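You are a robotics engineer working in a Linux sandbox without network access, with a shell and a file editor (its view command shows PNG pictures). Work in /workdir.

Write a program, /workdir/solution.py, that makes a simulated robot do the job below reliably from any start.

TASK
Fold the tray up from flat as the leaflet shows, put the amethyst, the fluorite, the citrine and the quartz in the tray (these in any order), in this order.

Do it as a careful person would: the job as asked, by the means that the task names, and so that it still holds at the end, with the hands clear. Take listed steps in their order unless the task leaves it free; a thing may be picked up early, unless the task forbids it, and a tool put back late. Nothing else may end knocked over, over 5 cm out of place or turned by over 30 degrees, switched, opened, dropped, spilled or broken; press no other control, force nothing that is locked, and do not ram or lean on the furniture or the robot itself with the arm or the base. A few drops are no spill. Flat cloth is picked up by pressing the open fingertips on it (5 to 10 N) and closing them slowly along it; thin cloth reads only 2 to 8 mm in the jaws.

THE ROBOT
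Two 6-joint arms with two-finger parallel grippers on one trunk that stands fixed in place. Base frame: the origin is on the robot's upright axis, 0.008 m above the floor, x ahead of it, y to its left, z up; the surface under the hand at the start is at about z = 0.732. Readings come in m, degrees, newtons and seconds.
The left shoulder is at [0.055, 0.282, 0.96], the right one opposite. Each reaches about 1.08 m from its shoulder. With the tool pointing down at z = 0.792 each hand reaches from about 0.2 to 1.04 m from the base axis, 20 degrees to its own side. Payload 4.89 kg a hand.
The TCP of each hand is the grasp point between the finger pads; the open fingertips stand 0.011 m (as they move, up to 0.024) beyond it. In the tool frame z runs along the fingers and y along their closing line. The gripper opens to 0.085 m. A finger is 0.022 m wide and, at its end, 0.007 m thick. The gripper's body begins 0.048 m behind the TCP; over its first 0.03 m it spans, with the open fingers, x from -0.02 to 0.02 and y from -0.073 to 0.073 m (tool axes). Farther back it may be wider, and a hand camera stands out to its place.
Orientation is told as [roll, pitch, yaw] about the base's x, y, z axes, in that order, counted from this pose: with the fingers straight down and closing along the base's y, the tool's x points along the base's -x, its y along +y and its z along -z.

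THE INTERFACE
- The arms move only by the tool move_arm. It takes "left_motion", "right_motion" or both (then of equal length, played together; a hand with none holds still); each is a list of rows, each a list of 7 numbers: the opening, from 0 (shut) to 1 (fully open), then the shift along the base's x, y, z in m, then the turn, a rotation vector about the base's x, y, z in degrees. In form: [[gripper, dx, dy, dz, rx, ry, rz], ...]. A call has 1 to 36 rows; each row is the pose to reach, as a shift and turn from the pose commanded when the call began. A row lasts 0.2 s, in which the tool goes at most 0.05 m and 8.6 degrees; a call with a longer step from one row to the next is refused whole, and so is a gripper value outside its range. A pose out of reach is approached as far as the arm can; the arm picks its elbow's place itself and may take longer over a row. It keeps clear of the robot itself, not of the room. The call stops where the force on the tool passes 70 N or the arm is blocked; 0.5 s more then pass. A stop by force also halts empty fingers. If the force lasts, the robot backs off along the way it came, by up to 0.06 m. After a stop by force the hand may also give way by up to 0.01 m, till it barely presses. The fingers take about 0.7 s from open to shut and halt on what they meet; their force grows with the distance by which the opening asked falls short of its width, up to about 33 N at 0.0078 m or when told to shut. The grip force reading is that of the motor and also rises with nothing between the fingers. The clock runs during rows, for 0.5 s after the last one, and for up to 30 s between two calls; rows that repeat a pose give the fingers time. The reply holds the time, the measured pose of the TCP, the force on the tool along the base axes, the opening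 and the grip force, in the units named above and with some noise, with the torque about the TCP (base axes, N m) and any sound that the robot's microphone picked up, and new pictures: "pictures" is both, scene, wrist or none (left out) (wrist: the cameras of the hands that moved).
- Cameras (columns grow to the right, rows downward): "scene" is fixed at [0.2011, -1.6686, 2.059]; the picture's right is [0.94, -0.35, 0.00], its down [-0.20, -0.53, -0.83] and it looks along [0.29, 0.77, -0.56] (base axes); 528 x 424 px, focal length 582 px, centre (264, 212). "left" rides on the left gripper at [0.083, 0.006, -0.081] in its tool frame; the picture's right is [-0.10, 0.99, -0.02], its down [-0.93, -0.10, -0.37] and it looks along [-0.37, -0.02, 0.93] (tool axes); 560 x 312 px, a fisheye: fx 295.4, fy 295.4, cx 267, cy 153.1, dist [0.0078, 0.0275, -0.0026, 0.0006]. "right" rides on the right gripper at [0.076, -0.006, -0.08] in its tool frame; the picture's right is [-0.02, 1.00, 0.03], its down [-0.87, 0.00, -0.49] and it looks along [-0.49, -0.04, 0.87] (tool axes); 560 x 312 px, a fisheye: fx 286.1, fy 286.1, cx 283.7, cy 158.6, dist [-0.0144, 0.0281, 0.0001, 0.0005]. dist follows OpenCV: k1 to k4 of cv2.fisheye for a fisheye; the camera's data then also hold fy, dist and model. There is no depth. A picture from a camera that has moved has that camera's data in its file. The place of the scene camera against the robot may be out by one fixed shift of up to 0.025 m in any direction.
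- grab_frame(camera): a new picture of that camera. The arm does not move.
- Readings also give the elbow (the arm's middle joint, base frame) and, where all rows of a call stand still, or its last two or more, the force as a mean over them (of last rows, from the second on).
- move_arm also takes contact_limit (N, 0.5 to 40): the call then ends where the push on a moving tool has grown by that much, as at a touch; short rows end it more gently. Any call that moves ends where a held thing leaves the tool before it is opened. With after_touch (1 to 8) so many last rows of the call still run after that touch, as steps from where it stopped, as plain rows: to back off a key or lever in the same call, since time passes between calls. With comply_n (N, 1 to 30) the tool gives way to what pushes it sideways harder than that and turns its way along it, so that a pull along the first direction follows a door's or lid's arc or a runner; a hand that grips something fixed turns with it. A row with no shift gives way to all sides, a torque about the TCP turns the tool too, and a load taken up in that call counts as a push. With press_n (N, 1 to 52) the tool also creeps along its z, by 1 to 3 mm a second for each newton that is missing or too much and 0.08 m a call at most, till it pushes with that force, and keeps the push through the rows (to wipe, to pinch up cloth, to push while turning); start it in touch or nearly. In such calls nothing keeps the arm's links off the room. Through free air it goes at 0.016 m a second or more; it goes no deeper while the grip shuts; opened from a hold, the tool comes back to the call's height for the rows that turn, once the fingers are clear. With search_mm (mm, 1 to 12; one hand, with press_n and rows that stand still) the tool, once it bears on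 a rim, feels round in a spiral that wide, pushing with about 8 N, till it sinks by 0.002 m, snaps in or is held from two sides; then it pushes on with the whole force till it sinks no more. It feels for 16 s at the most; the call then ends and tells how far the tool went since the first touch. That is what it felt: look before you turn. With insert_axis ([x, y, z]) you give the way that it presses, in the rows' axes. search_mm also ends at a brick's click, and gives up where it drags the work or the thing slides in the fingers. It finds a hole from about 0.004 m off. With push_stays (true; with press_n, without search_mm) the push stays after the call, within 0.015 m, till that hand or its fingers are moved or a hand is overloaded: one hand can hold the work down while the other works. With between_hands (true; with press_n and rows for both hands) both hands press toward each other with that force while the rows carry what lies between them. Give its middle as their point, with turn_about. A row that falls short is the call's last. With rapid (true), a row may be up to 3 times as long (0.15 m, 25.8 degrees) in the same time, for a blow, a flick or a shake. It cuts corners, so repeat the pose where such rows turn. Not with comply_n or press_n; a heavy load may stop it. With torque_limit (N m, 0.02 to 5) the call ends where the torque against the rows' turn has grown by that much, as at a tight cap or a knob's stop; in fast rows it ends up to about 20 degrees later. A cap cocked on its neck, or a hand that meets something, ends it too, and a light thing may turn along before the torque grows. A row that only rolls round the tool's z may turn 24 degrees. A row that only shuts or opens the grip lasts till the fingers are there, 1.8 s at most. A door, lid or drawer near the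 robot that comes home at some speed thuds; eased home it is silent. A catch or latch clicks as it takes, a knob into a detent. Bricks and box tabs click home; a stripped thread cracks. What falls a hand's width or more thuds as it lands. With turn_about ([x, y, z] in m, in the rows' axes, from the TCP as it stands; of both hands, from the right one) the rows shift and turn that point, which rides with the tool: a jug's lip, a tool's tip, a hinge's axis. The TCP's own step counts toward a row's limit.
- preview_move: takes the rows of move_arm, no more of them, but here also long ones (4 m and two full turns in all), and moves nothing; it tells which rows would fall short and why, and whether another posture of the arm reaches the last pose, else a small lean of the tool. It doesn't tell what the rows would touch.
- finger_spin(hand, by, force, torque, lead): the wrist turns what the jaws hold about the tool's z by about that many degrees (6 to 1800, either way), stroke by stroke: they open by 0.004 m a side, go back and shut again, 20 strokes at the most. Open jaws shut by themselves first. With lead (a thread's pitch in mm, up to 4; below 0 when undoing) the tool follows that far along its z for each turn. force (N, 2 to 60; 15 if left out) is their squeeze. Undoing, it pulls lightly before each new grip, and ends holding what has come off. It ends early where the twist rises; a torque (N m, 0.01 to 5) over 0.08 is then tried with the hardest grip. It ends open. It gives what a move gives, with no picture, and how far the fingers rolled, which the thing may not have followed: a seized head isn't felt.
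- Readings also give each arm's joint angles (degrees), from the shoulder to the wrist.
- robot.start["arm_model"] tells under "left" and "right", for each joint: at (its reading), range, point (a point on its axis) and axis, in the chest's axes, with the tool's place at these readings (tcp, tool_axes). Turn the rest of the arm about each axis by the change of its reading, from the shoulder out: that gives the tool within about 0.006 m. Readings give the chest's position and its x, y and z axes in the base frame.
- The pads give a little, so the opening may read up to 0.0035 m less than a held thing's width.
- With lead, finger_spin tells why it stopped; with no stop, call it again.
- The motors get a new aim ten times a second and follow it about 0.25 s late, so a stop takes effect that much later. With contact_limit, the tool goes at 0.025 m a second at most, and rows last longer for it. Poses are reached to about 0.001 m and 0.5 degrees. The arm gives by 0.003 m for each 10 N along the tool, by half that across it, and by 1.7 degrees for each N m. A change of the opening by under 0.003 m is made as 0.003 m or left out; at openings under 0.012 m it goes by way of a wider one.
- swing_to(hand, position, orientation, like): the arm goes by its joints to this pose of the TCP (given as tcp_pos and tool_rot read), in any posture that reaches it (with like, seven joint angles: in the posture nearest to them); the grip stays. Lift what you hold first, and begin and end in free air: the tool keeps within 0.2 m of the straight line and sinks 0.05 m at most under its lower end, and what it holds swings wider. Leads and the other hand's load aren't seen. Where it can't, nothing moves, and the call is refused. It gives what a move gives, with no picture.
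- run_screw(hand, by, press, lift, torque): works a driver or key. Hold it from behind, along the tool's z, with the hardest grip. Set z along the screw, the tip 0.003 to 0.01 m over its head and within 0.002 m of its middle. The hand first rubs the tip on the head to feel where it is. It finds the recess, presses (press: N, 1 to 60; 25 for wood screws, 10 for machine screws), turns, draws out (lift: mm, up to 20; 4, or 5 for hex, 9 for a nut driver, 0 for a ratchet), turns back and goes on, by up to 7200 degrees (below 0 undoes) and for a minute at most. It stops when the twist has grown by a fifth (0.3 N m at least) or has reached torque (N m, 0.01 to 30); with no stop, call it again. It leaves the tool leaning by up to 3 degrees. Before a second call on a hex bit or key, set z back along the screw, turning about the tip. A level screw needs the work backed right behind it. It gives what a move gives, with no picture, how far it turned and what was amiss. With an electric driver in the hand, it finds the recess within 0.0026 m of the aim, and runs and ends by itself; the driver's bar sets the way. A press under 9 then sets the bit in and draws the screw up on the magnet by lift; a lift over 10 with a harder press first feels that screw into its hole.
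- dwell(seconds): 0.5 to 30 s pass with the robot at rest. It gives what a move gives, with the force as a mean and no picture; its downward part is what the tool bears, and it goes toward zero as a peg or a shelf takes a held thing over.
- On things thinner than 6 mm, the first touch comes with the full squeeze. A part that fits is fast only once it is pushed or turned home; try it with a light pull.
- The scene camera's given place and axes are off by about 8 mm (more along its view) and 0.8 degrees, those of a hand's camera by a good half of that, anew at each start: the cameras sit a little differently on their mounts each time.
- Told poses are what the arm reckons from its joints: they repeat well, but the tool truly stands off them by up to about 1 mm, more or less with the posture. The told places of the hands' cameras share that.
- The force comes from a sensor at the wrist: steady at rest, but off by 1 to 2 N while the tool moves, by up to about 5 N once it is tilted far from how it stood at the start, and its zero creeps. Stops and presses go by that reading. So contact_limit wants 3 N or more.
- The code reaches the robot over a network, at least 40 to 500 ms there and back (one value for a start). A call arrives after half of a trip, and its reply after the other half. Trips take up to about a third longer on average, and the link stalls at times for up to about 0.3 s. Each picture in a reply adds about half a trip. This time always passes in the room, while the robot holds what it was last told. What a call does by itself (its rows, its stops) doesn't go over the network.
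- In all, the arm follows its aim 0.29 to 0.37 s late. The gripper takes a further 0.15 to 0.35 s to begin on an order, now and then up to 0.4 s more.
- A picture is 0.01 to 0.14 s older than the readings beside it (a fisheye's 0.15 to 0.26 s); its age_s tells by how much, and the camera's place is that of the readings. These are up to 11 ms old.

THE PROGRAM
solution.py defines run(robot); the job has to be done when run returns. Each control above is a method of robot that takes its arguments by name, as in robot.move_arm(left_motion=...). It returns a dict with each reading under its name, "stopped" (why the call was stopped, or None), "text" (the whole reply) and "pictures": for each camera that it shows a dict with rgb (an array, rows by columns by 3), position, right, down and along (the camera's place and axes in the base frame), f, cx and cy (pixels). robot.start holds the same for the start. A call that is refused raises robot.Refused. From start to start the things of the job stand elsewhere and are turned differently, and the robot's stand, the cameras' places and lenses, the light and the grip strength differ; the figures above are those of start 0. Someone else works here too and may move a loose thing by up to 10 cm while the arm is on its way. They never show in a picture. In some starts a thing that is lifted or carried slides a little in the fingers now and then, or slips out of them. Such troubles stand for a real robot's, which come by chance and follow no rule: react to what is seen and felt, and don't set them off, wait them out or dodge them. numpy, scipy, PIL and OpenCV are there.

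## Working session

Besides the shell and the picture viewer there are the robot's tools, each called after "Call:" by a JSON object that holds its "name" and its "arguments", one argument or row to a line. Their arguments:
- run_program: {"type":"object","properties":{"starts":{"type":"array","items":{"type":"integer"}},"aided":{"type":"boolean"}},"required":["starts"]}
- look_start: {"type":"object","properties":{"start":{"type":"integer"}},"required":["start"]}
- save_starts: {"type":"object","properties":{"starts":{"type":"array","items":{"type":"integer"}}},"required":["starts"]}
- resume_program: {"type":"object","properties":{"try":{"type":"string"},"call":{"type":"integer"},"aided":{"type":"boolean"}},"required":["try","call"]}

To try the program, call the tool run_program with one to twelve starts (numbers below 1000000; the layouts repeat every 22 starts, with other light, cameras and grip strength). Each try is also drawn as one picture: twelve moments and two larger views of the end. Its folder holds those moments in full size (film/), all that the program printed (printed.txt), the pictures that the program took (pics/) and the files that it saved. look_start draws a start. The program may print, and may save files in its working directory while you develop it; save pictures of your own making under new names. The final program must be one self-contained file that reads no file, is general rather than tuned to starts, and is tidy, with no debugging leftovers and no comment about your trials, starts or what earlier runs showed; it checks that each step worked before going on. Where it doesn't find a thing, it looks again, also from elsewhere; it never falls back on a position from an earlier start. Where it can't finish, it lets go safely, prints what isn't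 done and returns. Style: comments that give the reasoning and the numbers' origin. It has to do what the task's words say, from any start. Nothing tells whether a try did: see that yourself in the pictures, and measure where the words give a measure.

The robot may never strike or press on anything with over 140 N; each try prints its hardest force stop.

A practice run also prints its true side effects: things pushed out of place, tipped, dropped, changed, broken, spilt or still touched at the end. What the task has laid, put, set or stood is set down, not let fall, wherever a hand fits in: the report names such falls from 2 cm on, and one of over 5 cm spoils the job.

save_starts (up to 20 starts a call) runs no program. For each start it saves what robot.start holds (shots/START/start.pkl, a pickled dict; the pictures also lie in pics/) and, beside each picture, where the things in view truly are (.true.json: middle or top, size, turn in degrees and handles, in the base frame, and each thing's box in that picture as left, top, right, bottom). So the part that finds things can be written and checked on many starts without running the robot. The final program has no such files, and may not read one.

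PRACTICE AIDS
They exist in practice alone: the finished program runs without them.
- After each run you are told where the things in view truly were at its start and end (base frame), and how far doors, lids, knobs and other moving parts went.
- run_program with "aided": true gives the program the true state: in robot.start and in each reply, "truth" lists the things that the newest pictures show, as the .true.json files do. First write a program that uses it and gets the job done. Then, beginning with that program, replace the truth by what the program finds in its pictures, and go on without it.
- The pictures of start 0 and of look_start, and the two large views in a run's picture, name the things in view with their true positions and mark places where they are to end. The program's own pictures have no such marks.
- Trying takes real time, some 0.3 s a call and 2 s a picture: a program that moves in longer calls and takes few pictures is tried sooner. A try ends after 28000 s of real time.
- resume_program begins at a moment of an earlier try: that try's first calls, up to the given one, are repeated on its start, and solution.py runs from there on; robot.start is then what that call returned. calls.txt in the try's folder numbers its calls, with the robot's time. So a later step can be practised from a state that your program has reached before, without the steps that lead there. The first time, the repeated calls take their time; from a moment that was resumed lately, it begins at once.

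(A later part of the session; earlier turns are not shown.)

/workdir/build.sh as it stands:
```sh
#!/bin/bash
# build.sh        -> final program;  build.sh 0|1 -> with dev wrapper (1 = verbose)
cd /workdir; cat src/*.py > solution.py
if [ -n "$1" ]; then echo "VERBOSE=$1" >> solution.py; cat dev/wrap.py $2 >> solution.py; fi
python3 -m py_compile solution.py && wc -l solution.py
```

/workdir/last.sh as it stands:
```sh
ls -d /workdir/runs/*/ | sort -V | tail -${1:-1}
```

```bash
cd /workdir && sed -n 331,600p src/6_job.py; cat dev/wrap.py; cat sum.sh res.sh
```

```text
            if self.tuck_inner_wall(hand):
                self.press_home(hand)
            self.bench.rise(hand)
            if self.rig.clicks > clicks:
                self.tray.lock(end)
                return
            # Let go unlocked, each crease springs back by nearly half.
            self.tray.fold.update({("outer", end): 52, ("top", end): 57, ("inner", end): 32})
            self.inspect(hand)
        raise GiveUp("the tabs of an end wall don't go into their slots")

    def tip_inner_wall(self, hand):
        """The shut fingers stand the flap up and tip its inner wall over; then one steps outside."""
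        at = partial(inner_tip, self.tray, hand)
        self.bench.hop(hand, at(FLAP_END + 0.026, 0.1, 45), under_flap(self.tray, hand))
        self.push(hand, [at(*on_inner_wall(angle, angle - 85, 0.006), np.interp(angle, (20, 90), (45, 35)))
                         for angle in range(20, 91, 10)], 0.06)
        self.push(hand, [at(*on_inner_wall(91, tipped), np.interp(tipped, (0, 75), (35, 17)))
                         for tipped in range(15, 76, 10)], 0.03)
        self.rig.dwell(10)
        self.push(hand, [at(*on_inner_wall(84, 73), 17, width) for width in np.linspace(0, 0.05, 13)], 0.02, rest=2)
        self.push(hand, [astride(self.tray, hand, 81)], 0.02)

    def catch_flap(self, hand):
        """Stands up a flap that has sprung back with its inner wall already curled over."""
        pose_at = partial(round_flap, self.tray, hand)
        outside = pose_at(40)._replace(p=pose_at(40).p - 0.03 * pose_at(40).R[:, 2])
        self.bench.hop(hand, raised(outside, 0.08), outside)
        self.push(hand, [pose_at(angle) for angle in range(40, 86, 9)], 0.04, rest=1)

    def tuck_inner_wall(self, hand):
        """Rolls the inner wall down and pinches it to the outer one. Its tabs scrape over the base
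        on the way, so the pinch goes low, where it has the most leverage. The jaws lag behind the
        arm, hence the short steps. Tells whether they met the three layers of card."""
        def low(u, z=0.008):
            return inner_tip(tray, hand, u, z, 0, END_U + 0.001 - u)

        rig, tray = self.rig, self.tray
        steps = [[astride(tray, hand, max(90, tipped - 9)), astride(tray, hand, tipped)] for tipped in range(90, 151, 20)]
        steps += [[low(0.074, 0.021)], [low(0.068)]] + [[low(u)] for u in np.linspace(0.074, 0.094, 6)]
        steps += [[finger(tray, hand, END_U - 0.0035, 0, 0.008, leaning(tray, hand))] * 3]
        for poses in steps:
            # The scraping card may jolt the hand; only a stop that drives it off its way ends the stroke.
            if rig.go(hand, poses, speed=0.02, rest=2) and np.linalg.norm(rig.aim[hand].p - poses[-1].p) > 0.006:
                break
        pinched = abs(rig.measured(hand).width - (INNER_U - TOP_U + CARD)) < 0.004
        rig.go(hand, [rig.aim[hand]._replace(width=0.035)], rest=4)
        self.bench.rise(hand, 0.075)
        return pinched

    def press_home(self, hand):
        """Presses on the double wall's top; the tabs take 5 to 20 N."""
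        pose = finger(self.tray, hand, END_U - 0.0035, 0, WALL + CARD + 0.006, leaning(self.tray, hand))
        self.rig.travel({hand: [raised(pose, 0.02)] * 4 + [pose]})
        for force in (8, 20):
            self.rig.go(hand, [self.rig.aim[hand]], rest=7, press_n=force, push_stays=True)


Grip = namedtuple("Grip", "hand pose fits_tray")

# Where the minerals go in the tray (u, v): two by two, with room for a finger beside each block.
PLACES = [(u, v) for v in (-0.032, 0.032) for u in (0.037, -0.037)]


class Mover:
    """Takes the minerals by their blocks and sets them down, aside or in the tray."""

    def __init__(self, bench):
        self.bench, self.rig = bench, bench.rig
        self.placed = {}  # the name of the mineral at each of the PLACES that is filled
        self.misses = []  # where reaching for a mineral came to nothing

    @property
    def missing(self):
        return [name for name in MINERALS if name not in self.placed.values()]

    def examine(self, hand, point):
        """Looks at a mineral from two sides. Returns its block and name, both None if it isn't there."""
        views = []
        for yaw in (-25, 25):
            for tilt in range(0, 45, 3):
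                R = turn(np.cross(point - shoulder(hand), Z), tilt) @ turn(Z, yaw) @ TOOL_DOWN
                if spare_reach(hand, tip_at(point + 0.06 * Z, R)) > 0.015:
                    break
            self.bench.hop(hand, tip_at(point - R @ (0.02, 0, 0.11), R, 0.075))
            views.append(self.rig.look(hand))
            views[-1].clear *= ~self.bench.tray.silhouette(views[-1])
        block = find_block(views, point)
        return block, name_mineral(views[-1], block, self.missing) if block else None

    def choose_grip(self, hand, block):
        """Best is upright, across the narrow side and clear of the neighbours. To reach far, the
        hand tilts about the closing line, which keeps both pads flat on the block."""
        options = []
        for quarter in range(4):
            yaw, width = wrap(block.yaw + 90 * quarter, 360), block.size * BLOCK[1 - quarter % 2]
            if abs(yaw) > 140:  # going there and on by the shorter way could wind the wrist up
                continue
            for tilt in sorted(range(-44, 45, 4), key=abs):
                R = turn(Z, yaw) @ turn(Y, tilt) @ TOOL_DOWN
                pose = tip_at(block.foot + Z * (0.003 + FINGER * abs(sin(tilt))), R, width)
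                if spare_reach(hand, raised(pose, 0.03)) > 0.012:
                    points = body(hand, pose._replace(width=width + 0.02))
                    heights = points[:, 2] - block.foot[2]
                    gap = min(gaps[heights < top - 0.003].min(initial=0.01)
                              for gaps, top in self.bench.obstacles(points))
                    fits_tray = quarter % 2 == 0 and abs(tilt) <= 12
                    cost = abs(tilt) + (yaw / 30) ** 2 + 30 * (not fits_tray) - 1500 * gap - 5000 * min(heights.min() + 0.003, 0)
                    options.append((cost, Grip(hand, pose, fits_tray)))
                    break
        if not options:
            raise GiveUp("a mineral lies out of reach")
        return min(options, key=lambda option: option[0])[1]

    def holding(self, hand):
        return self.rig.aim[hand].width < 0.03 < self.rig.measured(hand).width

    def take(self, grip):
        """Grips the block and lifts it a little. The jaws aim at 28 mm, well under any block's width."""
        rig, (hand, pose, _) = self.rig, grip
        wide = pose._replace(width=pose.width + 0.02)
        self.bench.hop(hand, raised(wide, 0.06))
        if not rig.go(hand, [wide], speed=0.025, contact_limit=6):
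            rig.go(hand, [pose._replace(width=width) for width in np.linspace(wide.width, 0.028, 6)], rest=3)
        if self.holding(hand):
            rig.go(hand, [raised(rig.aim[hand], 0.018)], speed=0.04, rest=1, laden=True)
        return self.holding(hand)

    def carry(self, grip, block, foot, yaw):
        """Carries the block low to where its foot shall be, with the jaws turned to this yaw, and
        lowers it by touch. Tells whether it stands; in the tray, an early touch is a wall or a neighbour."""
        rig, (hand, pose, _) = self.rig, grip
        R = turn(Z, yaw - np.degrees(np.arctan2(-pose.R[0, 1], pose.R[1, 1])))
        goal = Pose(foot + R @ (pose.p - block.foot), R @ pose.R, rig.aim[hand].width)
        in_tray = self.bench.tray.gap(foot) == 0
        way = self.bench.arch(hand, raised(goal, WALL + 0.015 if in_tray else 0.018), laden=True)
        if rig.go(hand, way, speed=0.15, rest=1, laden=True) or not self.holding(hand):
            return False
        if not rig.go(hand, [raised(goal, 0.006)], speed=0.025, contact_limit=4, laden=True):
            rig.go(hand, [raised(goal, -0.004)], speed=0.008, contact_limit=3, laden=True)
        return self.holding(hand) and not (in_tray and rig.measured(hand).p[2] > goal.p[2] + 0.01)

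    def let_go(self, hand):
        """Opens just enough to be free, as the tray's walls are near, and goes straight up."""
        pose = self.rig.aim[hand]
        self.rig.go(hand, [pose._replace(width=max(pose.width, self.rig.measured(hand).width + 0.008))], rest=3)
        self.rig.go(hand, [within_reach(hand, raised(self.rig.aim[hand], 0.05), 0.005)], speed=0.06)
        self.bench.rise(hand)

    def free_spot(self, hand, near, route):
        """The nearest place with room round it, in easy reach and clear of the work on the tray."""
        table = self.bench.table
        spots = table.grid.at(table.z)[::4, ::4].reshape(-1, 3)
        gaps = [table.room_at(spots) - 0.13, table.grid.read(table.margin, spots) - 0.05,
                0.87 - np.linalg.norm((spots - shoulder(hand))[:, :2], axis=1),  # upright, it reaches 0.92
                (work_gap(route, spots) - 0.085) if route else (self.bench.tray.gap(spots) - 0.1)]
        gaps += [np.linalg.norm(spots - mineral, axis=1) - 0.115 for mineral in table.minerals]
        return spots[np.argmin(np.linalg.norm(spots - near, axis=1) - 20 * np.minimum(gaps, 0).sum(0))]

    def move(self, mineral, place=None, route=None):
        """Moves a mineral to this place in the tray. Without one, or if it can't be gripped so that
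        the fingers fit in, sets it down on a free spot. Tells whether all went as expected."""
        bench, table, hand = self.bench, self.bench.table, self.bench.free_hand(mineral)
        block, name = self.examine(hand, mineral)
        if not block:
            return False
        table.minerals = [other for other in table.minerals if np.linalg.norm(other - mineral) > 0.03]
        grip = self.choose_grip(hand, block)
        into_tray, done = place and grip.fits_tray, False
        if self.take(grip) and into_tray and self.carry(grip, block, bench.tray.at(*place, CARD), bench.tray.yaw - 90):
            self.placed[place], done = name, True
        elif self.holding(hand):
            spot = self.free_spot(hand, mineral, route)
            if self.carry(grip, block, spot, 0):
                table.minerals.append(spot)
                done = not into_tray
            elif self.holding(hand):  # stopped on the way: down onto whatever is there, so it doesn't fall
                self.rig.go(hand, [raised(self.rig.aim[hand], table.z - self.rig.tip(hand)[2])],
                            speed=0.025, contact_limit=4, laden=True)
        self.let_go(hand)
        return done

    def clear_the_way(self):
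        """Plans where to fold, and sets aside the minerals that lie there or on the way."""
        bench = self.bench
        for attempt in range(8):
            route = plan_route(bench.tray, bench.table)
            blocking = [mineral for mineral in bench.table.minerals if in_the_way(route, mineral)]
            if not blocking:
                return route
            for mineral in blocking:
                if not self.move(mineral, route=route):
                    break
            bench.look_round(attempt)
        raise GiveUp("there is no room to fold the tray")

    def check_tray(self):
        """Looks whether the minerals stand where they were set. Returns those that lie elsewhere in the tray."""
        def stands(point, place):
            return np.linalg.norm(self.bench.tray.local(point)[:2] - place) < 0.022

        view = self.bench.find_tray()
        seen = minerals_in(self.bench.tray, view)
        self.placed = {place: name for place, name in self.placed.items() if any(stands(p, place) for p in seen)}
        return [point for point in seen if not any(stands(point, place) for place in self.placed)]

    def fill(self):
        """First what has fallen into the tray, then one hand's minerals, then the other's; whatever
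        has given trouble waits till last."""
        def order(point):
            gap = bench.tray.gap(point)
            return sum(np.linalg.norm(point - miss) < 0.03 for miss in self.misses), gap > 0, point[1] < 0, gap

        bench = self.bench
        for attempt in range(20):
            waiting = self.check_tray() + bench.table.minerals
            if not self.missing:
                return
            if waiting:
                mineral = min(waiting, key=order)
                free = [place for place in PLACES if place not in self.placed]
                if self.move(mineral, max(free, key=lambda place: place[0] * bench.tray.local(mineral)[0])):
                    continue
                self.misses.append(mineral)
            bench.look_round(attempt)
        raise GiveUp("not all minerals could be found and carried")


def run(robot):
    bench = Bench(robot)
    mover = Mover(bench)
    try:
        bench.calibrate()
        squared, site = mover.clear_the_way()[-2:]
        bench.settle_tray(squared, within=0.025)
        bench.settle_tray(site)
        Folder(bench, site).fold()
        bench.leave_edge()
        mover.fill()
    except (GiveUp, robot.Refused) as reason:
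        steps = ["putting in the " + name for name in mover.missing]
        if not bench.tray.finished:
            steps.insert(0, "folding the tray")
        print("Stopped: %s. Not done: %s." % (reason, ", ".join(steps)))
        with suppress(GiveUp, robot.Refused):
            bench.leave_edge()
    with suppress(GiveUp, robot.Refused):
        bench.withdraw()


# ======== dev wrapper (not part of the final program)
import pickle, time, traceback, builtins, io, zlib
_run=run; _log=open('log.txt','w'); T={}; N=[0]; OLD={}; REC=[]; B=[None]
def L(*a): builtins.print(f'#{N[0]}',*a,file=_log); _log.flush()
AB={('wall',1):'fw',('wall',-1):'bw'}
for e,c in ((1,'l'),(-1,'r')): AB.update({('outer',e):c+'ow',('top',e):c+'wt',('inner',e):c+'iw',('ear',e,1):c+'fe',('ear',e,-1):c+'be'})
def note(r):
    t=r.get('truth') or []
    if isinstance(t,dict): t=t.get('things',t)
    for x in t: T[x['name']]=x
def changes():
    now={''.join(w[0] for w in n.split()[1:]):round(t['now']) for n,t in sorted(T.items()) if 'now' in t}
    for n in ('tray',*MINERALS):
        if n in T: t=T[n]; now[n[:4]]=(*(round(c*1000) for c in t['centre']),round(t['yaw']),t['tilt'])
    ch={k:v for k,v in now.items() if np.max(np.abs(np.subtract(v,OLD.get(k,0))))>1}
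    OLD.update(ch); return ' '.join(f'{k}={v}'.replace(', ',',') for k,v in ch.items())
class Spy:
    def __init__(s,robot): s.r=robot; note(robot.start)
    def __getattr__(s,k):
        f=getattr(s.r,k)
        if k not in ('move_arm','grab_frame','dwell','swing_to'): return f
        def g(**kw):
            r=f(**kw); N[0]+=1; note(r)
            if k!='grab_frame':
                extra=[l for l in r['text'].split('\n') if l and not l.startswith(('left_','right_','chest','clock','stops so far')) and 'joints allow' not in l and 'changed by as much' not in l]
                if extra: L('   >>',' / '.join(extra)[:230],*([r['left_contact_force'],r['right_contact_force'],tipq('left'),tipq('right'),changes()] if 'its limit' in str(r['stopped']) else []))
            return r
        return g
def pack(views): return [(dict(v.picture,rgb=cv2.imencode('.png',np.asarray(v.picture['rgb'],np.uint8))[1]),v.hand,v.mount.copy(),v.poses) for v in views]
_vi=View.__init__
def vi(s,picture,hand,mount,poses): _vi(s,picture,hand,mount,poses); s.poses={h:tuple(p) for h,p in poses.items()}
View.__init__=vi
def hook(cls,name,after=None,before=None):
    f=getattr(cls,name) if cls else globals()[name]
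    def g(*a,**k):
        b=before(*a,**k) if before else None
        r=f(*a,**k)
        rig=B[0].rig; F=' '.join(h[0].upper()+','.join(f'{x:.0f}' for x in rig.force(h))+f"/{rig.last[h+'_grip_width']*1e3:.0f}/{rig.last[h+'_grip_force']:.0f}" for h in HANDS)
        L(f"t{rig.last['clock']:.0f}",name,after(r,*a,**k) if after else (r if isinstance(r,(bool,np.bool_)) else ''),F,'|',changes()); return r
    setattr(cls,name,g) if cls else globals().__setitem__(name,g)
def traystate(t): return (t.middle.copy(),t.yaw,t.scale,dict(t.fold))
def terr(t):
    if 'tray' not in T: return f'at {t.middle.round(3)} {t.yaw:.1f}'
    return 'err '+','.join(f'{x:.1f}' for x in (t.middle+Z*CARD/2-T['tray']['centre'])*1e3)+f";{wrap(t.yaw-T['tray']['yaw'],180):.1f}"
def rec(kind,views,**k): REC.append(dict(kind=kind,n=N[0],views=pack(views),tray=traystate(B[0].tray),truth=dict(T),**k))
hook(None,'fit_tray',lambda r,t,*a,**k:f"{np.round(r,2)} {terr(t)} "+' '.join(f'{AB[n]}~{v:.0f}' for n,v in t.fold.items() if n in k.get('folds',())))
hook(None,'search_crease',lambda r,t,v,n,*a:' '.join(f'{AB[k]}~{t.fold[k]:.0f}' for k in [n]+[('top',n[1]),('inner',n[1])]*(n[0]=='outer')),lambda t,v,n,*a:rec('crease',[v],name=n))
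hook(None,'search_tray')
hook(None,'find_block',lambda r,*a:r and f'{r.foot.round(3)} {r.yaw} {r.size:.2f}',lambda v,near:rec('block',v,near=near))
hook(None,'minerals_in',lambda r,t,v:str([tuple((t.local(p)[:2]*1e3).round().tolist()) for p in r]),lambda t,v:rec('in',[v]))
hook(None,'name_mineral',lambda r,*a:r)
hook(None,'plan_route',lambda r,*a:f'{r[-1].middle.round(3)} {r[-1].yaw}')
hook(Table,'sort_out',lambda r,t,*a:str([tuple(m[:2].round(3).tolist()) for m in t.minerals]),lambda t,v,*a:rec('table',v))
_tt=Bench.track_tray
def tt(s,views,*a,**k): rec('track',views); return _tt(s,views,*a,**k)
Bench.track_tray=tt
_bi=Bench.__init__
def bi(s,robot): _bi(s,robot); B[0]=s
Bench.__init__=bi
def tipq(h): return '('+','.join(f'{x:.0f}' for x in B[0].tray.local(B[0].rig.tip(h))*1e3)+')'
hook(Bench,'slide_blank'); hook(Bench,'shift_by_wall'); hook(Bench,'touch',lambda r,s,h,*a:tipq(h))
for n in ('bend_wall','turn_ear','square_walls','lift_flap','tip_inner_wall','catch_flap','tuck_inner_wall','press_home'): hook(Folder,n)
if VERBOSE: hook(Folder,'push',lambda r,s,h,*a,**k:tipq(h))
hook(Mover,'choose_grip',lambda r,*a:f"{r.hand} {Rotation.from_matrix(r.pose.R@TOOL_DOWN).as_euler('ZYX',degrees=True).round()} {r.fits_tray}")
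for n in ('take','let_go','move'): hook(Mover,n)
hook(Mover,'carry',lambda r,s,g,*a:f'{r} {tipq(g.hand)}')
def snap(*a,**k):
    b=B[0]; pickle.dump(dict(tray=traystate(b.tray),table={k:(v.astype(np.float16) if k in('room','margin') else v) for k,v in b.table.__dict__.items() if k!='grid'},mount=b.rig.mount,aim={h:tuple(p) for h,p in b.rig.aim.items()}),open(f'state{N[0]}.pkl','wb')); L('SNAP')
def restore(robot,blob):
    import base64; d=pickle.loads(zlib.decompress(base64.b64decode(blob))); b=Bench(robot); t=b.tray
    t.middle,t.yaw,t.scale,t.fold=d['tray']; [t.lock(e) for e in (1,-1) if t.fold['inner',e]==90]; b.table=Table.__new__(Table); b.table.__dict__.update(d['table']); b.table.grid=Grid(*WORKSPACE,0.003)
    b.table.room=b.table.room.astype(float); b.table.margin=b.table.margin.astype(float)
    b.rig.mount=d['mount']; b.rig.aim={h:Pose(*p) for h,p in d['aim'].items()}; return b
def after_snap(cls,name):
    f=getattr(cls,name)
    def g(*a,**k):
        n=N[0]; r=f(*a,**k)
        if N[0]>n: snap()
        return r
    setattr(cls,name,g)
after_snap(Folder,'release'); after_snap(Bench,'shift_by_wall')
def run(robot):
    try: _run(Spy(robot))
    except Exception: L(traceback.format_exc()); raise
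    finally: pickle.dump(REC,open('rec.pkl','wb'))
#!/bin/bash
# compact summary of the last N runs' logs
for d in $(./last.sh ${1:-1}); do echo "== $(basename $d)"; python3 dev/sum.py $d/log.txt; done
#!/bin/bash
# res.sh RUN CALL 'python body using b (Bench), robot' [verbose] -> builds a solution.py for resume_program
cd /workdir; python3 - "$@" <<'P'
import sys,glob,zlib,base64
d=glob.glob(f'/workdir/runs/{sys.argv[1]}*')[0]; blob=base64.b64encode(zlib.compress(open(f'{d}/state{sys.argv[2]}.pkl','rb').read())).decode()
open('/workdir/tmp/x.py','w').write(f"def _run(robot):\n    b=restore(robot,'{blob}')\n"+''.join('    '+l+'\n' for l in sys.argv[3].split('\n')))
P
./build.sh ${4:-1} tmp/x.py
```

```bash
cd /workdir && ./build.sh 1 && cat dev/sum.py | head -40
```

```text
1545 solution.py
import sys,re
out=[]; worst=0; low=1
short={'search_tray':'S','slide_blank':'sl','shift_by_wall':'sh','bend_wall':'W','turn_ear':'E','square_walls':'Q','lift_flap':'F','tip_inner_wall':'T','press_home':'P','touch':'to','catch_flap':'CATCH'}
for l in open(sys.argv[1]):
    w=l.split()
    if not l.startswith('#'): out.append('\n'+l.rstrip()); continue
    if w[1]=='>>':
        if 'click' in l: out.append('*'*l.count('click'))
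        elif 'held thing left' not in l: out.append('['+w[0]+' '+' '.join(w[2:])[:90]+']')
        continue
    if len(w)<3: continue
    k=w[2]
    if k in short: out.append(short[k]+(w[0] if k=='tip_inner_wall' else ''))
    elif k=='sort_out': out.append('map%d'%l.split(']')[0].count('('))
    elif k=='plan_route': out.append('site(%s)'%','.join(l.split('[')[1].split()[:2]))
    elif k=='minerals_in': out.append('in%d'%l.split(']')[0].count('('))
    elif k=='find_block' and w[3]=='None': out.append('NOBLOCK'+w[0])
    elif k=='name_mineral': out.append(w[3][:4])
    elif k in('take','carry'): out.append(k[0] if w[3]=='True' else k.upper()+'FAIL'+w[0])
    elif k=='fit_tray':
        m=re.search(r'err ([-\d.]+),([-\d.]+)',l); sh=[float(x) for x in l.split('[')[1].split(']')[0].split() if x!='nan']
        mean=sum(sh)/max(len(sh),1)
        if int(w[0][1:])>15:
            if mean<=.6: out.append('LOST%s(%.2f)'%(w[0],mean))
            else:
                low=min(low,mean)
                if m:
                    e=max(abs(float(m[1])),abs(float(m[2]))); worst=max(worst,e)
                    if e>3: out.append('ERR%s(%.0f)'%(w[0],e))
print(' '.join(out)[:900],'| err %.1f share %.2f'%(worst,low))
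```

Call:
{"name": "run_program", "arguments": {
  "starts": [115,118,119,120,121,124,125,126],
  "aided": true
}}

```text
start 115: the program ran to its end; ended at 898 s after 410 calls; force stops 0; side effects: none; picture: runs/043_start115/film.png
truly, at the start (base frame, m): tray middle [0.792, 0.1, 0.743], turned 72.0 degrees; amethyst middle [0.722, 0.368, 0.764], turned -5.0 degrees; tray inside top [0.788, 0.101, 0.745], turned 72.0 degrees; fluorite middle [1.001, 0.417, 0.765], turned -143.0 degrees; citrine middle [0.769, -0.189, 0.765], turned 40.0 degrees; quartz middle [0.724, -0.323, 0.762], turned -162.0 degrees; tray left inner wall middle [0.735, -0.073, 0.743], turned to 0.0 degrees (shut 90.0, open 0.0); tray left wall top middle [0.744, -0.047, 0.743], turned to 0.0 degrees (shut 90.0, open 0.0); tray left outer wall middle [0.752, -0.021, 0.743], turned to 0.0 degrees (shut 90.0, open 0.0); tray left front ear middle [0.838, -0.053, 0.743], turned to 0.0 degrees (shut 90.0, open 0.0); tray left back ear middle [0.664, 0.005, 0.743], turned to 0.0 degrees (shut 90.0, open 0.0); tray right back ear middle [0.746, 0.253, 0.743], turned to 0.0 degrees (shut 90.0, open 0.0); mounted jay middle [0.949, -0.434, 0.848], turned -50.0 degrees; tray back wall middle [0.704, 0.129, 0.743], turned to 0.0 degrees (shut 90.0, open 0.0); tray right wall top middle [0.841, 0.247, 0.743], turned to 0.0 degrees (shut 90.0, open 0.0); tray right inner wall middle [0.849, 0.272, 0.743], turned to 0.0 degrees (shut 90.0, open 0.0)
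truly, at the end (base frame, m): tray middle [0.749, 0.164, 0.743], turned -88.0 degrees; amethyst middle [0.78, 0.201, 0.767], turned 3.0 degrees; tray inside top [0.753, 0.164, 0.745], turned -88.0 degrees; fluorite middle [0.716, 0.198, 0.768], turned -177.0 degrees; citrine middle [0.784, 0.128, 0.768], turned 3.0 degrees; quartz middle [0.719, 0.125, 0.765], turned -178.0 degrees; tray left wall top middle [0.745, 0.264, 0.792], turned to 89.5 degrees (shut 90.0, open 0.0); tray left outer wall middle [0.745, 0.267, 0.768], turned to 89.4 degrees (shut 90.0, open 0.0); tray left inner wall middle [0.745, 0.26, 0.768], turned to 89.6 degrees (shut 90.0, open 0.0); mounted jay middle [0.949, -0.434, 0.848], turned -50.0 degrees; book middle [0.907, 0.63, 0.848], turned -37.0 degrees; tray front wall middle [0.68, 0.161, 0.768], turned to 90.1 degrees (shut 90.0, open 0.0)
truly, parts that move: tray left inner wall turns from 90 (shut) to 0 (open) degrees: 0 at the start, 0 to 109.5 on the way, 89.6 at the end; tray left wall top turns from 90 (shut) to 0 (open) degrees: 0 at the start, 0 to 98.7 on the way, 89.5 at the end; tray left outer wall turns from 90 (shut) to 0 (open) degrees: 0 at the start, 0 to 90.5 on the way, 89.4 at the end; tray left front ear turns from 90 (shut) to 0 (open) degrees: 0 at the start, -23.9 to 167.4 on the way, 89.6 at the end; tray left back ear turns from 90 (shut) to 0 (open) degrees: 0 at the start, -22.9 to 167 on the way, 89.6 at the end; tray right back ear turns from 90 (shut) to 0 (open) degrees: 0 at the start, -22.9 to 165.9 on the way, 89.6 at the end; tray back wall turns from 90 (shut) to 0 (open) degrees: 0 at the start, 0 to 144.2 on the way, 89.4 at the end; tray right wall top turns from 90 (shut) to 0 (open) degrees: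 0 at the start, 0 to 98.9 on the way, 88 at the end

start 118: the program ran to its end; ended at 831 s after 342 calls; force stops 0; side effects: none; picture: runs/043_start118/film.png
truly, at the start (base frame, m): tray middle [0.824, 0.177, 0.746], turned -131.0 degrees; amethyst middle [0.77, 0.46, 0.767], turned -87.0 degrees; tray inside top [0.827, 0.175, 0.747], turned -131.0 degrees; fluorite middle [1.054, 0.434, 0.766], turned 9.0 degrees; citrine middle [0.878, -0.221, 0.767], turned 102.0 degrees; quartz middle [0.94, -0.102, 0.765], turned -91.0 degrees; tray right inner wall middle [0.706, 0.039, 0.746], turned to 0.0 degrees (shut 90.0, open 0.0); tray right wall top middle [0.723, 0.06, 0.746], turned to 0.0 degrees (shut 90.0, open 0.0); tray right outer wall middle [0.741, 0.081, 0.746], turned to 0.0 degrees (shut 90.0, open 0.0); tray right front ear middle [0.67, 0.138, 0.746], turned to 0.0 degrees (shut 90.0, open 0.0); tray right back ear middle [0.809, 0.019, 0.746], turned to 0.0 degrees (shut 90.0, open 0.0); tray front wall middle [0.754, 0.238, 0.746], turned to 0.0 degrees (shut 90.0, open 0.0)
truly, at the end (base frame, m): tray middle [0.8, 0.062, 0.746], turned 91.0 degrees; amethyst middle [0.833, 0.099, 0.77], turned 1.0 degrees; tray inside top [0.796, 0.062, 0.747], turned 91.0 degrees; fluorite middle [0.77, 0.099, 0.769], turned 0.0 degrees; citrine middle [0.77, 0.024, 0.77], turned -179.0 degrees; quartz middle [0.833, 0.026, 0.768], turned -180.0 degrees
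truly, parts that move: tray right inner wall turns from 90 (shut) to 0 (open) degrees: 0 at the start, 0 to 108.8 on the way, 91.9 at the end; tray right wall top turns from 90 (shut) to 0 (open) degrees: 0 at the start, 0 to 99.1 on the way, 87.2 at the end; tray right outer wall turns from 90 (shut) to 0 (open) degrees: 0 at the start, 0 to 90.5 on the way, 89.4 at the end; tray right front ear turns from 90 (shut) to 0 (open) degrees: 0 at the start, -25.1 to 166.2 on the way, 89.6 at the end; tray right back ear turns from 90 (shut) to 0 (open) degrees: 0 at the start, -24.1 to 166.4 on the way, 89.6 at the end; tray front wall turns from 90 (shut) to 0 (open) degrees: 0 at the start, 0 to 145 on the way, 89.4 at the end; tray left front ear turns from 90 (shut) to 0 (open) degrees: 0 at the start, -25.1 to 166 on the way, 89.6 at the end; tray left wall top turns from 90 (shut) to 0 (open) degrees: 0 at the start, 0 to 99.1 on the way, 89.7 at the end

start 119: the program ran to its end; ended at 820 s after 304 calls; force stops 0; side effects: none; picture: runs/043_start119/film.png
truly, at the start (base frame, m): tray middle [0.777, -0.077, 0.751], turned -52.0 degrees; amethyst middle [0.806, 0.358, 0.77], turned 31.0 degrees; tray inside top [0.78, -0.074, 0.752], turned -52.0 degrees; fluorite middle [0.829, 0.229, 0.77], turned 92.0 degrees; citrine middle [0.977, -0.43, 0.77], turned -128.0 degrees; quartz middle [0.963, -0.327, 0.769], turned 170.0 degrees; tray left inner wall middle [0.664, 0.066, 0.751], turned to 0.0 degrees (shut 90.0, open 0.0); tray left wall top middle [0.681, 0.045, 0.751], turned to 0.0 degrees (shut 90.0, open 0.0); tray left outer wall middle [0.698, 0.023, 0.751], turned to 0.0 degrees (shut 90.0, open 0.0); tray left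 front ear middle [0.624, -0.031, 0.751], turned to 0.0 degrees (shut 90.0, open 0.0); tray left back ear middle [0.768, 0.083, 0.751], turned to 0.0 degrees (shut 90.0, open 0.0)
truly, at the end (base frame, m): tray middle [0.739, -0.027, 0.751], turned 86.0 degrees; amethyst middle [0.711, 0.011, 0.773], turned -4.0 degrees; tray inside top [0.735, -0.026, 0.752], turned 86.0 degrees; fluorite middle [0.775, 0.007, 0.773], turned -3.0 degrees; citrine middle [0.707, -0.061, 0.773], turned 176.0 degrees; quartz middle [0.77, -0.067, 0.772], turned 176.0 degrees
truly, parts that move: tray left inner wall turns from 90 (shut) to 0 (open) degrees: 0 at the start, 0 to 109.6 on the way, 89.5 at the end; tray left wall top turns from 90 (shut) to 0 (open) degrees: 0 at the start, 0 to 99 on the way, 89.7 at the end; tray left outer wall turns from 90 (shut) to 0 (open) degrees: 0 at the start, 0 to 90.5 on the way, 89.4 at the end; tray left front ear turns from 90 (shut) to 0 (open) degrees: 0 at the start, -21.9 to 166.3 on the way, 89.6 at the end; tray left back ear turns from 90 (shut) to 0 (open) degrees: 0 at the start, -23.6 to 166.6 on the way, 89.6 at the end; tray right front ear turns from 90 (shut) to 0 (open) degrees: 0 at the start, -21.9 to 166.7 on the way, 89.6 at the end; tray right inner wall turns from 90 (shut) to 0 (open) degrees: 0 at the start, 0 to 100.3 on the way, 89.8 at the end; tray right wall top turns from 90 (shut) to 0 (open) degrees: 0 at the start, 0 to 99.5 on the way, 89.3 at the end

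start 120: the program ran to its end; ended at 927 s after 410 calls; force stops 0; side effects: none; picture: runs/043_start120/film.png
truly, at the start (base frame, m): tray middle [0.835, 0.101, 0.75], turned -124.0 degrees; amethyst middle [0.778, 0.308, 0.769], turned 37.0 degrees; tray inside top [0.839, 0.099, 0.752], turned -124.0 degrees; fluorite middle [0.886, 0.434, 0.772], turned -64.0 degrees; citrine middle [0.783, -0.386, 0.772], turned -111.0 degrees; quartz middle [0.945, -0.156, 0.768], turned -22.0 degrees; tray left front ear middle [0.833, 0.261, 0.75], turned to 0.0 degrees (shut 90.0, open 0.0); tray front wall middle [0.758, 0.154, 0.75], turned to 0.0 degrees (shut 90.0, open 0.0); tray left outer wall middle [0.907, 0.207, 0.75], turned to 0.0 degrees (shut 90.0, open 0.0); tray left wall top middle [0.922, 0.23, 0.75], turned to 0.0 degrees (shut 90.0, open 0.0); tray left inner wall middle [0.937, 0.252, 0.75], turned to 0.0 degrees (shut 90.0, open 0.0); tray right front ear middle [0.686, 0.045, 0.75], turned to 0.0 degrees (shut 90.0, open 0.0); tray right inner wall middle [0.733, -0.049, 0.75], turned to 0.0 degrees (shut 90.0, open 0.0); tray right wall top middle [0.749, -0.027, 0.75], turned to 0.0 degrees (shut 90.0, open 0.0); tray right outer wall middle [0.764, -0.004, 0.75], turned to 0.0 degrees (shut 90.0, open 0.0); tray left back ear middle [0.985, 0.158, 0.75], turned to 0.0 degrees (shut 90.0, open 0.0)
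truly, at the end (base frame, m): tray middle [0.784, -0.318, 0.75], turned 90.0 degrees; amethyst middle [0.755, -0.28, 0.772], turned 0.0 degrees; tray inside top [0.78, -0.318, 0.752], turned 90.0 degrees; fluorite middle [0.817, -0.28, 0.775], turned 2.0 degrees; citrine middle [0.752, -0.385, 0.788], turned -158.0 degrees; quartz middle [0.796, -0.373, 0.771], turned 0.0 degrees; tray left wall top middle [0.785, -0.418, 0.798], turned to 94.7 degrees (shut 90.0, open 0.0); tray back wall middle [0.715, -0.319, 0.774], turned to 89.9 degrees (shut 90.0, open 0.0); tray left outer wall middle [0.785, -0.422, 0.774], turned to 89.4 degrees (shut 90.0, open 0.0); tray left inner wall middle [0.785, -0.415, 0.774], turned to 84.5 degrees (shut 90.0, open 0.0); tray right wall top middle [0.784, -0.218, 0.798], turned to 88.9 degrees (shut 90.0, open 0.0); tray front wall middle [0.854, -0.318, 0.774], turned to 89.5 degrees (shut 90.0, open 0.0); tray right inner wall middle [0.784, -0.222, 0.775], turned to 90.2 degrees (shut 90.0, open 0.0); bark perch log middle [0.938, -0.545, 0.857], turned 175.0 degrees; tray right outer wall middle [0.784, -0.215, 0.774], turned to 89.4 degrees (shut 90.0, open 0.0)
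truly, parts that move: tray left front ear turns from 90 (shut) to 0 (open) degrees: 0 at the start, -25.6 to 166.8 on the way, 89.6 at the end; tray front wall turns from 90 (shut) to 0 (open) degrees: 0 at the start, 0 to 145.2 on the way, 89.5 at the end; tray left outer wall turns from 90 (shut) to 0 (open) degrees: 0 at the start, 0 to 90.6 on the way, 89.4 at the end; tray left wall top turns from 90 (shut) to 0 (open) degrees: 0 at the start, 0 to 98.9 on the way, 94.7 at the end; tray left inner wall turns from 90 (shut) to 0 (open) degrees: 0 at the start, 0 to 107.3 on the way, 84.5 at the end; tray right front ear turns from 90 (shut) to 0 (open) degrees: 0 at the start, -25.6 to 166 on the way, 89.6 at the end; tray right inner wall turns from 90 (shut) to 0 (open) degrees: 0 at the start, 0 to 99.6 on the way, 90.2 at the end; tray right wall top turns from 90 (shut) to 0 (open) degrees: 0 at the start, 0 to 99.1 on the way, 88.9 at the end
Stopped: the tray can't be found any more. Not done: putting in the citrine, putting in the quartz.

start 121: the program ran to its end; ended at 777 s after 344 calls; force stops 0; side effects: none; picture: runs/043_start121/film.png
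truly, at the start (base frame, m): tray middle [0.88, -0.215, 0.736], turned -82.0 degrees; amethyst middle [0.755, 0.368, 0.757], turned -166.0 degrees; tray inside top [0.884, -0.214, 0.738], turned -82.0 degrees; fluorite middle [0.706, 0.248, 0.756], turned -134.0 degrees; citrine middle [0.646, -0.324, 0.756], turned -130.0 degrees; quartz middle [0.79, -0.459, 0.756], turned 3.0 degrees; tray right front ear middle [0.808, -0.357, 0.736], turned to 0.0 degrees (shut 90.0, open 0.0); tray front wall middle [0.788, -0.228, 0.736], turned to 0.0 degrees (shut 90.0, open 0.0); tray left front ear middle [0.771, -0.099, 0.736], turned to 0.0 degrees (shut 90.0, open 0.0); tray left inner wall middle [0.854, -0.035, 0.736], turned to 0.0 degrees (shut 90.0, open 0.0); tray left wall top middle [0.858, -0.061, 0.736], turned to 0.0 degrees (shut 90.0, open 0.0); tray right outer wall middle [0.899, -0.341, 0.736], turned to 0.0 degrees (shut 90.0, open 0.0); tray right wall top middle [0.902, -0.368, 0.736], turned to 0.0 degrees (shut 90.0, open 0.0); tray right inner wall middle [0.906, -0.394, 0.736], turned to 0.0 degrees (shut 90.0, open 0.0); tray left outer wall middle [0.862, -0.088, 0.736], turned to 0.0 degrees (shut 90.0, open 0.0)
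truly, at the end (base frame, m): tray middle [0.727, -0.028, 0.736], turned 85.0 degrees; amethyst middle [0.763, 0.006, 0.76], turned -95.0 degrees; tray inside top [0.723, -0.028, 0.738], turned 85.0 degrees; fluorite middle [0.7, 0.011, 0.759], turned 175.0 degrees; citrine middle [0.757, -0.069, 0.759], turned 175.0 degrees; quartz middle [0.692, -0.063, 0.759], turned -5.0 degrees; book middle [0.934, 0.492, 0.841], turned -65.0 degrees
truly, parts that move: tray right front ear turns from 90 (shut) to 0 (open) degrees: 0 at the start, -24.3 to 165.9 on the way, 89.6 at the end; tray front wall turns from 90 (shut) to 0 (open) degrees: 0 at the start, 0 to 144.7 on the way, 89.4 at the end; tray left front ear turns from 90 (shut) to 0 (open) degrees: 0 at the start, -24.3 to 167.2 on the way, 89.6 at the end; tray left inner wall turns from 90 (shut) to 0 (open) degrees: 0 at the start, 0 to 109.2 on the way, 91.3 at the end; tray left wall top turns from 90 (shut) to 0 (open) degrees: 0 at the start, 0 to 99.6 on the way, 87.9 at the end; tray right outer wall turns from 90 (shut) to 0 (open) degrees: 0 at the start, 0 to 90.6 on the way, 89.4 at the end; tray right wall top turns from 90 (shut) to 0 (open) degrees: 0 at the start, 0 to 99.8 on the way, 89.3 at the end; tray right inner wall turns from 90 (shut) to 0 (open) degrees: 0 at the start, 0 to 98.5 on the way, 89.8 at the end

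start 124: the program ran to its end; ended at 889 s after 340 calls; force stops 0; side effects: none; picture: runs/043_start124/film.png
truly, at the start (base frame, m): tray middle [0.752, -0.058, 0.737], turned 33.0 degrees; amethyst middle [0.799, 0.242, 0.757], turned -163.0 degrees; tray inside top [0.75, -0.055, 0.738], turned 33.0 degrees; fluorite middle [0.715, 0.155, 0.756], turned 110.0 degrees; citrine middle [0.824, -0.319, 0.758], turned 13.0 degrees; quartz middle [0.724, -0.337, 0.755], turned -43.0 degrees; tray left front ear middle [0.691, -0.206, 0.737], turned to 0.0 degrees (shut 90.0, open 0.0); tray left inner wall middle [0.599, -0.156, 0.737], turned to 0.0 degrees (shut 90.0, open 0.0); tray left wall top middle [0.621, -0.142, 0.737], turned to 0.0 degrees (shut 90.0, open 0.0); tray left outer wall middle [0.644, -0.127, 0.737], turned to 0.0 degrees (shut 90.0, open 0.0); tray back wall middle [0.702, 0.02, 0.737], turned to 0.0 degrees (shut 90.0, open 0.0); tray front wall middle [0.802, -0.137, 0.737], turned to 0.0 degrees (shut 90.0, open 0.0); tray right back ear middle [0.812, 0.089, 0.737], turned to 0.0 degrees (shut 90.0, open 0.0); specimen jar middle [1.027, -0.384, 0.803], turned 92.0 degrees; tray left back ear middle [0.593, -0.051, 0.737], turned to 0.0 degrees (shut 90.0, open 0.0)
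truly, at the end (base frame, m): tray middle [0.701, -0.023, 0.737], turned -93.0 degrees; amethyst middle [0.735, 0.013, 0.76], turned 177.0 degrees; tray inside top [0.705, -0.023, 0.738], turned -93.0 degrees; fluorite middle [0.672, 0.015, 0.759], turned 177.0 degrees; citrine middle [0.732, -0.061, 0.761], turned -2.0 degrees; quartz middle [0.669, -0.057, 0.758], turned -4.0 degrees
truly, parts that move: tray left front ear turns from 90 (shut) to 0 (open) degrees: 0 at the start, -23.3 to 166.3 on the way, 89.6 at the end; tray left inner wall turns from 90 (shut) to 0 (open) degrees: 0 at the start, 0 to 108.6 on the way, 90.3 at the end; tray left wall top turns from 90 (shut) to 0 (open) degrees: 0 at the start, 0 to 99.1 on the way, 88.8 at the end; tray left outer wall turns from 90 (shut) to 0 (open) degrees: 0 at the start, 0 to 90.5 on the way, 89.4 at the end; tray back wall turns from 90 (shut) to 0 (open) degrees: 0 at the start, 0 to 144.6 on the way, 89.4 at the end; tray front wall turns from 90 (shut) to 0 (open) degrees: 0 at the start, 0 to 144.3 on the way, 89.7 at the end; tray right back ear turns from 90 (shut) to 0 (open) degrees: 0 at the start, -24.1 to 167.8 on the way, 89.6 at the end; tray left back ear turns from 90 (shut) to 0 (open) degrees: 0 at the start, -24.1 to 166.3 on the way, 89.6 at the end

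start 125: the program ran to its end; ended at 1721 s after 766 calls; force stops 0; side effects: quartz was let fall 4 cm into its place; picture: runs/043_start125/film.png
truly, at the start (base frame, m): tray middle [0.681, -0.071, 0.75], turned -106.0 degrees; amethyst middle [0.829, 0.245, 0.772], turned -131.0 degrees; tray inside top [0.685, -0.072, 0.752], turned -106.0 degrees; fluorite middle [0.783, 0.346, 0.772], turned -93.0 degrees; citrine middle [0.785, -0.321, 0.77], turned 104.0 degrees; quartz middle [0.995, -0.296, 0.769], turned 109.0 degrees; tray left front ear middle [0.629, 0.08, 0.75], turned to 0.0 degrees (shut 90.0, open 0.0); tray left inner wall middle [0.731, 0.104, 0.75], turned to 0.0 degrees (shut 90.0, open 0.0); tray left wall top middle [0.724, 0.078, 0.75], turned to 0.0 degrees (shut 90.0, open 0.0); tray left outer wall middle [0.716, 0.052, 0.75], turned to 0.0 degrees (shut 90.0, open 0.0); tray right inner wall middle [0.632, -0.245, 0.75], turned to 0.0 degrees (shut 90.0, open 0.0); tray right wall top middle [0.639, -0.22, 0.75], turned to 0.0 degrees (shut 90.0, open 0.0); tray right back ear middle [0.734, -0.221, 0.75], turned to 0.0 degrees (shut 90.0, open 0.0); tray front wall middle [0.592, -0.045, 0.75], turned to 0.0 degrees (shut 90.0, open 0.0); tray right outer wall middle [0.646, -0.193, 0.75], turned to 0.0 degrees (shut 90.0, open 0.0); tray right front ear middle [0.557, -0.171, 0.75], turned to 0.0 degrees (shut 90.0, open 0.0)
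truly, at the end (base frame, m): tray middle [0.802, 0.289, 0.75], turned 83.0 degrees; amethyst middle [0.838, 0.315, 0.775], turned 172.0 degrees; tray inside top [0.798, 0.289, 0.752], turned 83.0 degrees; fluorite middle [0.781, 0.351, 0.775], turned 180.0 degrees; citrine middle [0.666, -0.372, 0.77], turned 180.0 degrees; quartz middle [0.737, -0.468, 0.769], turned 0.0 degrees; tray right wall top middle [0.815, 0.388, 0.798], turned to 89.9 degrees (shut 90.0, open 0.0); tray back wall middle [0.734, 0.297, 0.775], turned to 90.0 degrees (shut 90.0, open 0.0); tray right outer wall middle [0.815, 0.392, 0.775], turned to 89.4 degrees (shut 90.0, open 0.0); tray right inner wall middle [0.814, 0.385, 0.775], turned to 89.2 degrees (shut 90.0, open 0.0); mounted finch middle [0.827, 0.552, 0.826], turned 133.0 degrees; tray left wall top middle [0.79, 0.189, 0.798], turned to 90.1 degrees (shut 90.0, open 0.0)
truly, parts that move: tray left front ear turns from 90 (shut) to 0 (open) degrees: 0 at the start, -22.4 to 164.8 on the way, 89.6 at the end; tray left inner wall turns from 90 (shut) to 0 (open) degrees: 0 at the start, 0 to 100.1 on the way, 89.1 at the end; tray left wall top turns from 90 (shut) to 0 (open) degrees: 0 at the start, 0 to 98.7 on the way, 90.1 at the end; tray left outer wall turns from 90 (shut) to 0 (open) degrees: 0 at the start, 0 to 90.6 on the way, 89.4 at the end; tray right inner wall turns from 90 (shut) to 0 (open) degrees: 0 at the start, 0 to 102.7 on the way, 89.2 at the end; tray right wall top turns from 90 (shut) to 0 (open) degrees: 0 at the start, 0 to 98.8 on the way, 89.9 at the end; tray right back ear turns from 90 (shut) to 0 (open) degrees: 0 at the start, -24.1 to 168.7 on the way, 89.6 at the end; tray front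 wall turns from 90 (shut) to 0 (open) degrees: 0 at the start, 0 to 144 on the way, 89.5 at the end
Stopped: not all minerals could be found and carried. Not done: putting in the fluorite, putting in the citrine, putting in the quartz.

start 126: the program ran to its end; ended at 916 s after 329 calls; force stops 0; side effects: none; picture: runs/043_start126/film.png
truly, at the start (base frame, m): tray middle [0.761, -0.025, 0.736], turned -137.0 degrees; amethyst middle [0.835, 0.391, 0.754], turned 26.0 degrees; tray inside top [0.763, -0.028, 0.737], turned -137.0 degrees; fluorite middle [0.952, 0.32, 0.755], turned -157.0 degrees; citrine middle [0.717, -0.277, 0.755], turned -50.0 degrees; quartz middle [0.873, -0.348, 0.754], turned 157.0 degrees; tray right back ear middle [0.729, -0.181, 0.736], turned to 0.0 degrees (shut 90.0, open 0.0); tray right inner wall middle [0.628, -0.149, 0.736], turned to 0.0 degrees (shut 90.0, open 0.0); tray right wall top middle [0.648, -0.131, 0.736], turned to 0.0 degrees (shut 90.0, open 0.0); tray right outer wall middle [0.668, -0.112, 0.736], turned to 0.0 degrees (shut 90.0, open 0.0); tray right front ear middle [0.603, -0.047, 0.736], turned to 0.0 degrees (shut 90.0, open 0.0); tray left front ear middle [0.793, 0.131, 0.736], turned to 0.0 degrees (shut 90.0, open 0.0); tray back wall middle [0.825, -0.093, 0.736], turned to 0.0 degrees (shut 90.0, open 0.0); tray front wall middle [0.697, 0.043, 0.736], turned to 0.0 degrees (shut 90.0, open 0.0); tray left outer wall middle [0.854, 0.062, 0.736], turned to 0.0 degrees (shut 90.0, open 0.0); tray left wall top middle [0.874, 0.081, 0.736], turned to 0.0 degrees (shut 90.0, open 0.0)
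truly, at the end (base frame, m): tray middle [0.724, -0.044, 0.736], turned 87.0 degrees; amethyst middle [0.696, -0.006, 0.757], turned -3.0 degrees; tray inside top [0.72, -0.044, 0.737], turned 87.0 degrees; fluorite middle [0.759, -0.009, 0.758], turned 177.0 degrees; citrine middle [0.756, -0.083, 0.758], turned -3.0 degrees; quartz middle [0.692, -0.079, 0.757], turned 177.0 degrees; mounted finch middle [0.775, 0.564, 0.811], turned 168.0 degrees
truly, parts that move: tray right back ear turns from 90 (shut) to 0 (open) degrees: 0 at the start, -26.4 to 166.4 on the way, 89.6 at the end; tray right inner wall turns from 90 (shut) to 0 (open) degrees: 0 at the start, 0 to 108.7 on the way, 90.9 at the end; tray right wall top turns from 90 (shut) to 0 (open) degrees: 0 at the start, 0 to 99.3 on the way, 88.2 at the end; tray right outer wall turns from 90 (shut) to 0 (open) degrees: 0 at the start, 0 to 90.6 on the way, 89.4 at the end; tray right front ear turns from 90 (shut) to 0 (open) degrees: 0 at the start, -24.3 to 167.7 on the way, 89.6 at the end; tray left front ear turns from 90 (shut) to 0 (open) degrees: 0 at the start, -24.3 to 167 on the way, 89.6 at the end; tray back wall turns from 90 (shut) to 0 (open) degrees: 0 at the start, 0 to 145.5 on the way, 90.1 at the end; tray front wall turns from 90 (shut) to 0 (open) degrees: 0 at the start, 0 to 144.7 on the way, 89.4 at the end
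```

```bash
cd /workdir; ./sum.sh 8
```

```text
== 043_start115
S map4 to map4 site(0.666,0.16) amet t c map4 site(0.666,0.16) sl sl LOST#66(0.29) S sl sl W sh W E E E E Q F F T#190 ** P T#223 ** P sh in0 amet t c in1 fluo TAKEFAIL#279 map3 in1 fluo t c in1 fluo TAKEFAIL#318 map3 in1 citr t c in2 quar t c in3 fluo TAKEFAIL#377 map1 in3 fluo t c in4 | err 1.7 share 0.85
== 043_start118
S map4 to map4 site(0.718,0.06) sl sl LOST#39(0.20) S sl sl sl W sh W E E E E Q F F T#168 ** P T#202 ** P sh in0 amet t c in1 fluo t c in1 fluo t c in2 quar t c in2 quar t c in3 citr t c in4 | err 1.8 share 0.80
== 043_start119
S map4 to map4 site(0.655,-0.02) sl sl LOST#41(0.17) S sl sl W sh W E E E E Q F F T#165 ** P T#200 ** P sh in0 fluo t c in1 amet t c in2 quar t c in3 citr t c in4 | err 0.9 share 0.83
== 043_start120
S map4 to map4 site(0.677,0.02) amet t c map4 site(0.68,0.24) amet t c map4 site(0.68,0.24) sl sl LOST#93(0.19) S sl sl sl W sh W E E E E Q F F T#223 ** P T#259 ** P sh in0 fluo t c in1 amet t c in2 quar t [#336 right hand out of reach, approached as far as the arm can: row 17 (row 17: joint 3 at its ] c in3 NOBLOCK#349 map1 in3 citr t [#372 right hand out of reach, approached as far as the arm can: row 23 (row 23: joint 3 at its ] CARRYFAIL#373 c LOST#390(0.00) S LOST#390(0.18) LOST#400(0.00) S LOST#400(0.38) LOST#410(0.00) S LOST#410(0.30) | err 1.0 share 0.77
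== 043_start121
S map4 to map4 site(0.646,-0.) citr t c fluo t c map4 site(0.644,-0.02) sl LOST#73(0.19) S sl sl sl W sh W E E E E Q F F T#204 ** P T#237 ** P sh in0 amet t c in1 fluo t c in2 citr t c in3 quar t c in4 | err 1.1 share 0.76
== 043_start124
S map4 to map4 site(0.617,-0.02) fluo t c map4 site(0.617,-0.02) sl sl LOST#66(0.19) S sl sl sl W sh W E E E E Q F F T#201 ** P T#236 ** P sh in0 amet t c in1 fluo t c in2 citr t c in3 quar t c in4 | err 1.3 share 0.84
== 043_start125
S map4 to map4 site(0.612,-0.02) sl sl sl W sh W E E E E Q F F T#155 ** P T#189 ** P sh in0 amet t c in1 fluo t CARRYFAIL#255 c LOST#272(0.00) S map2 in2 quar t c in2 quar t [#302 right hand out of reach, approached as far as the arm can: row 32 (row 32: joint 3 at its ] [#303 right hand out of reach, approached as far as the arm can: row 1 (row 1: joint 3 at its en] CARRYFAIL#305 c [#310 heard: thud] map2 in2 citr t [#335 right hand out of reach, approached as far as the arm can: row 32 (row 32: joint 3 at its ] CARRYFAIL#338 c map2 in2 quar t [#368 right hand out of reach, approached as far as the arm can: row 1 (row 1: joint 3 at its en] CARRYFAIL#369 c map2 in2 citr t [#399 right hand out of reach, approached as far as the arm can: row 25 (row 25: joint 3 at its ] CARRYFAIL#400 c map2 in2 NOBLOCK#424 map2 in2 quar t [#448 right hand out of reach, approached as far as the arm can: row | err 1.7 share 0.78
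== 043_start126
S map4 to map4 site(0.641,-0.04) citr t c map4 site(0.641,-0.04) sl sl LOST#67(0.18) S sl sl W sh W E E E E Q F F T#192 ** P T#225 ** P sh in0 fluo t c in1 amet t c in2 citr t c in3 quar t c in4 | err 2.4 share 0.84
```

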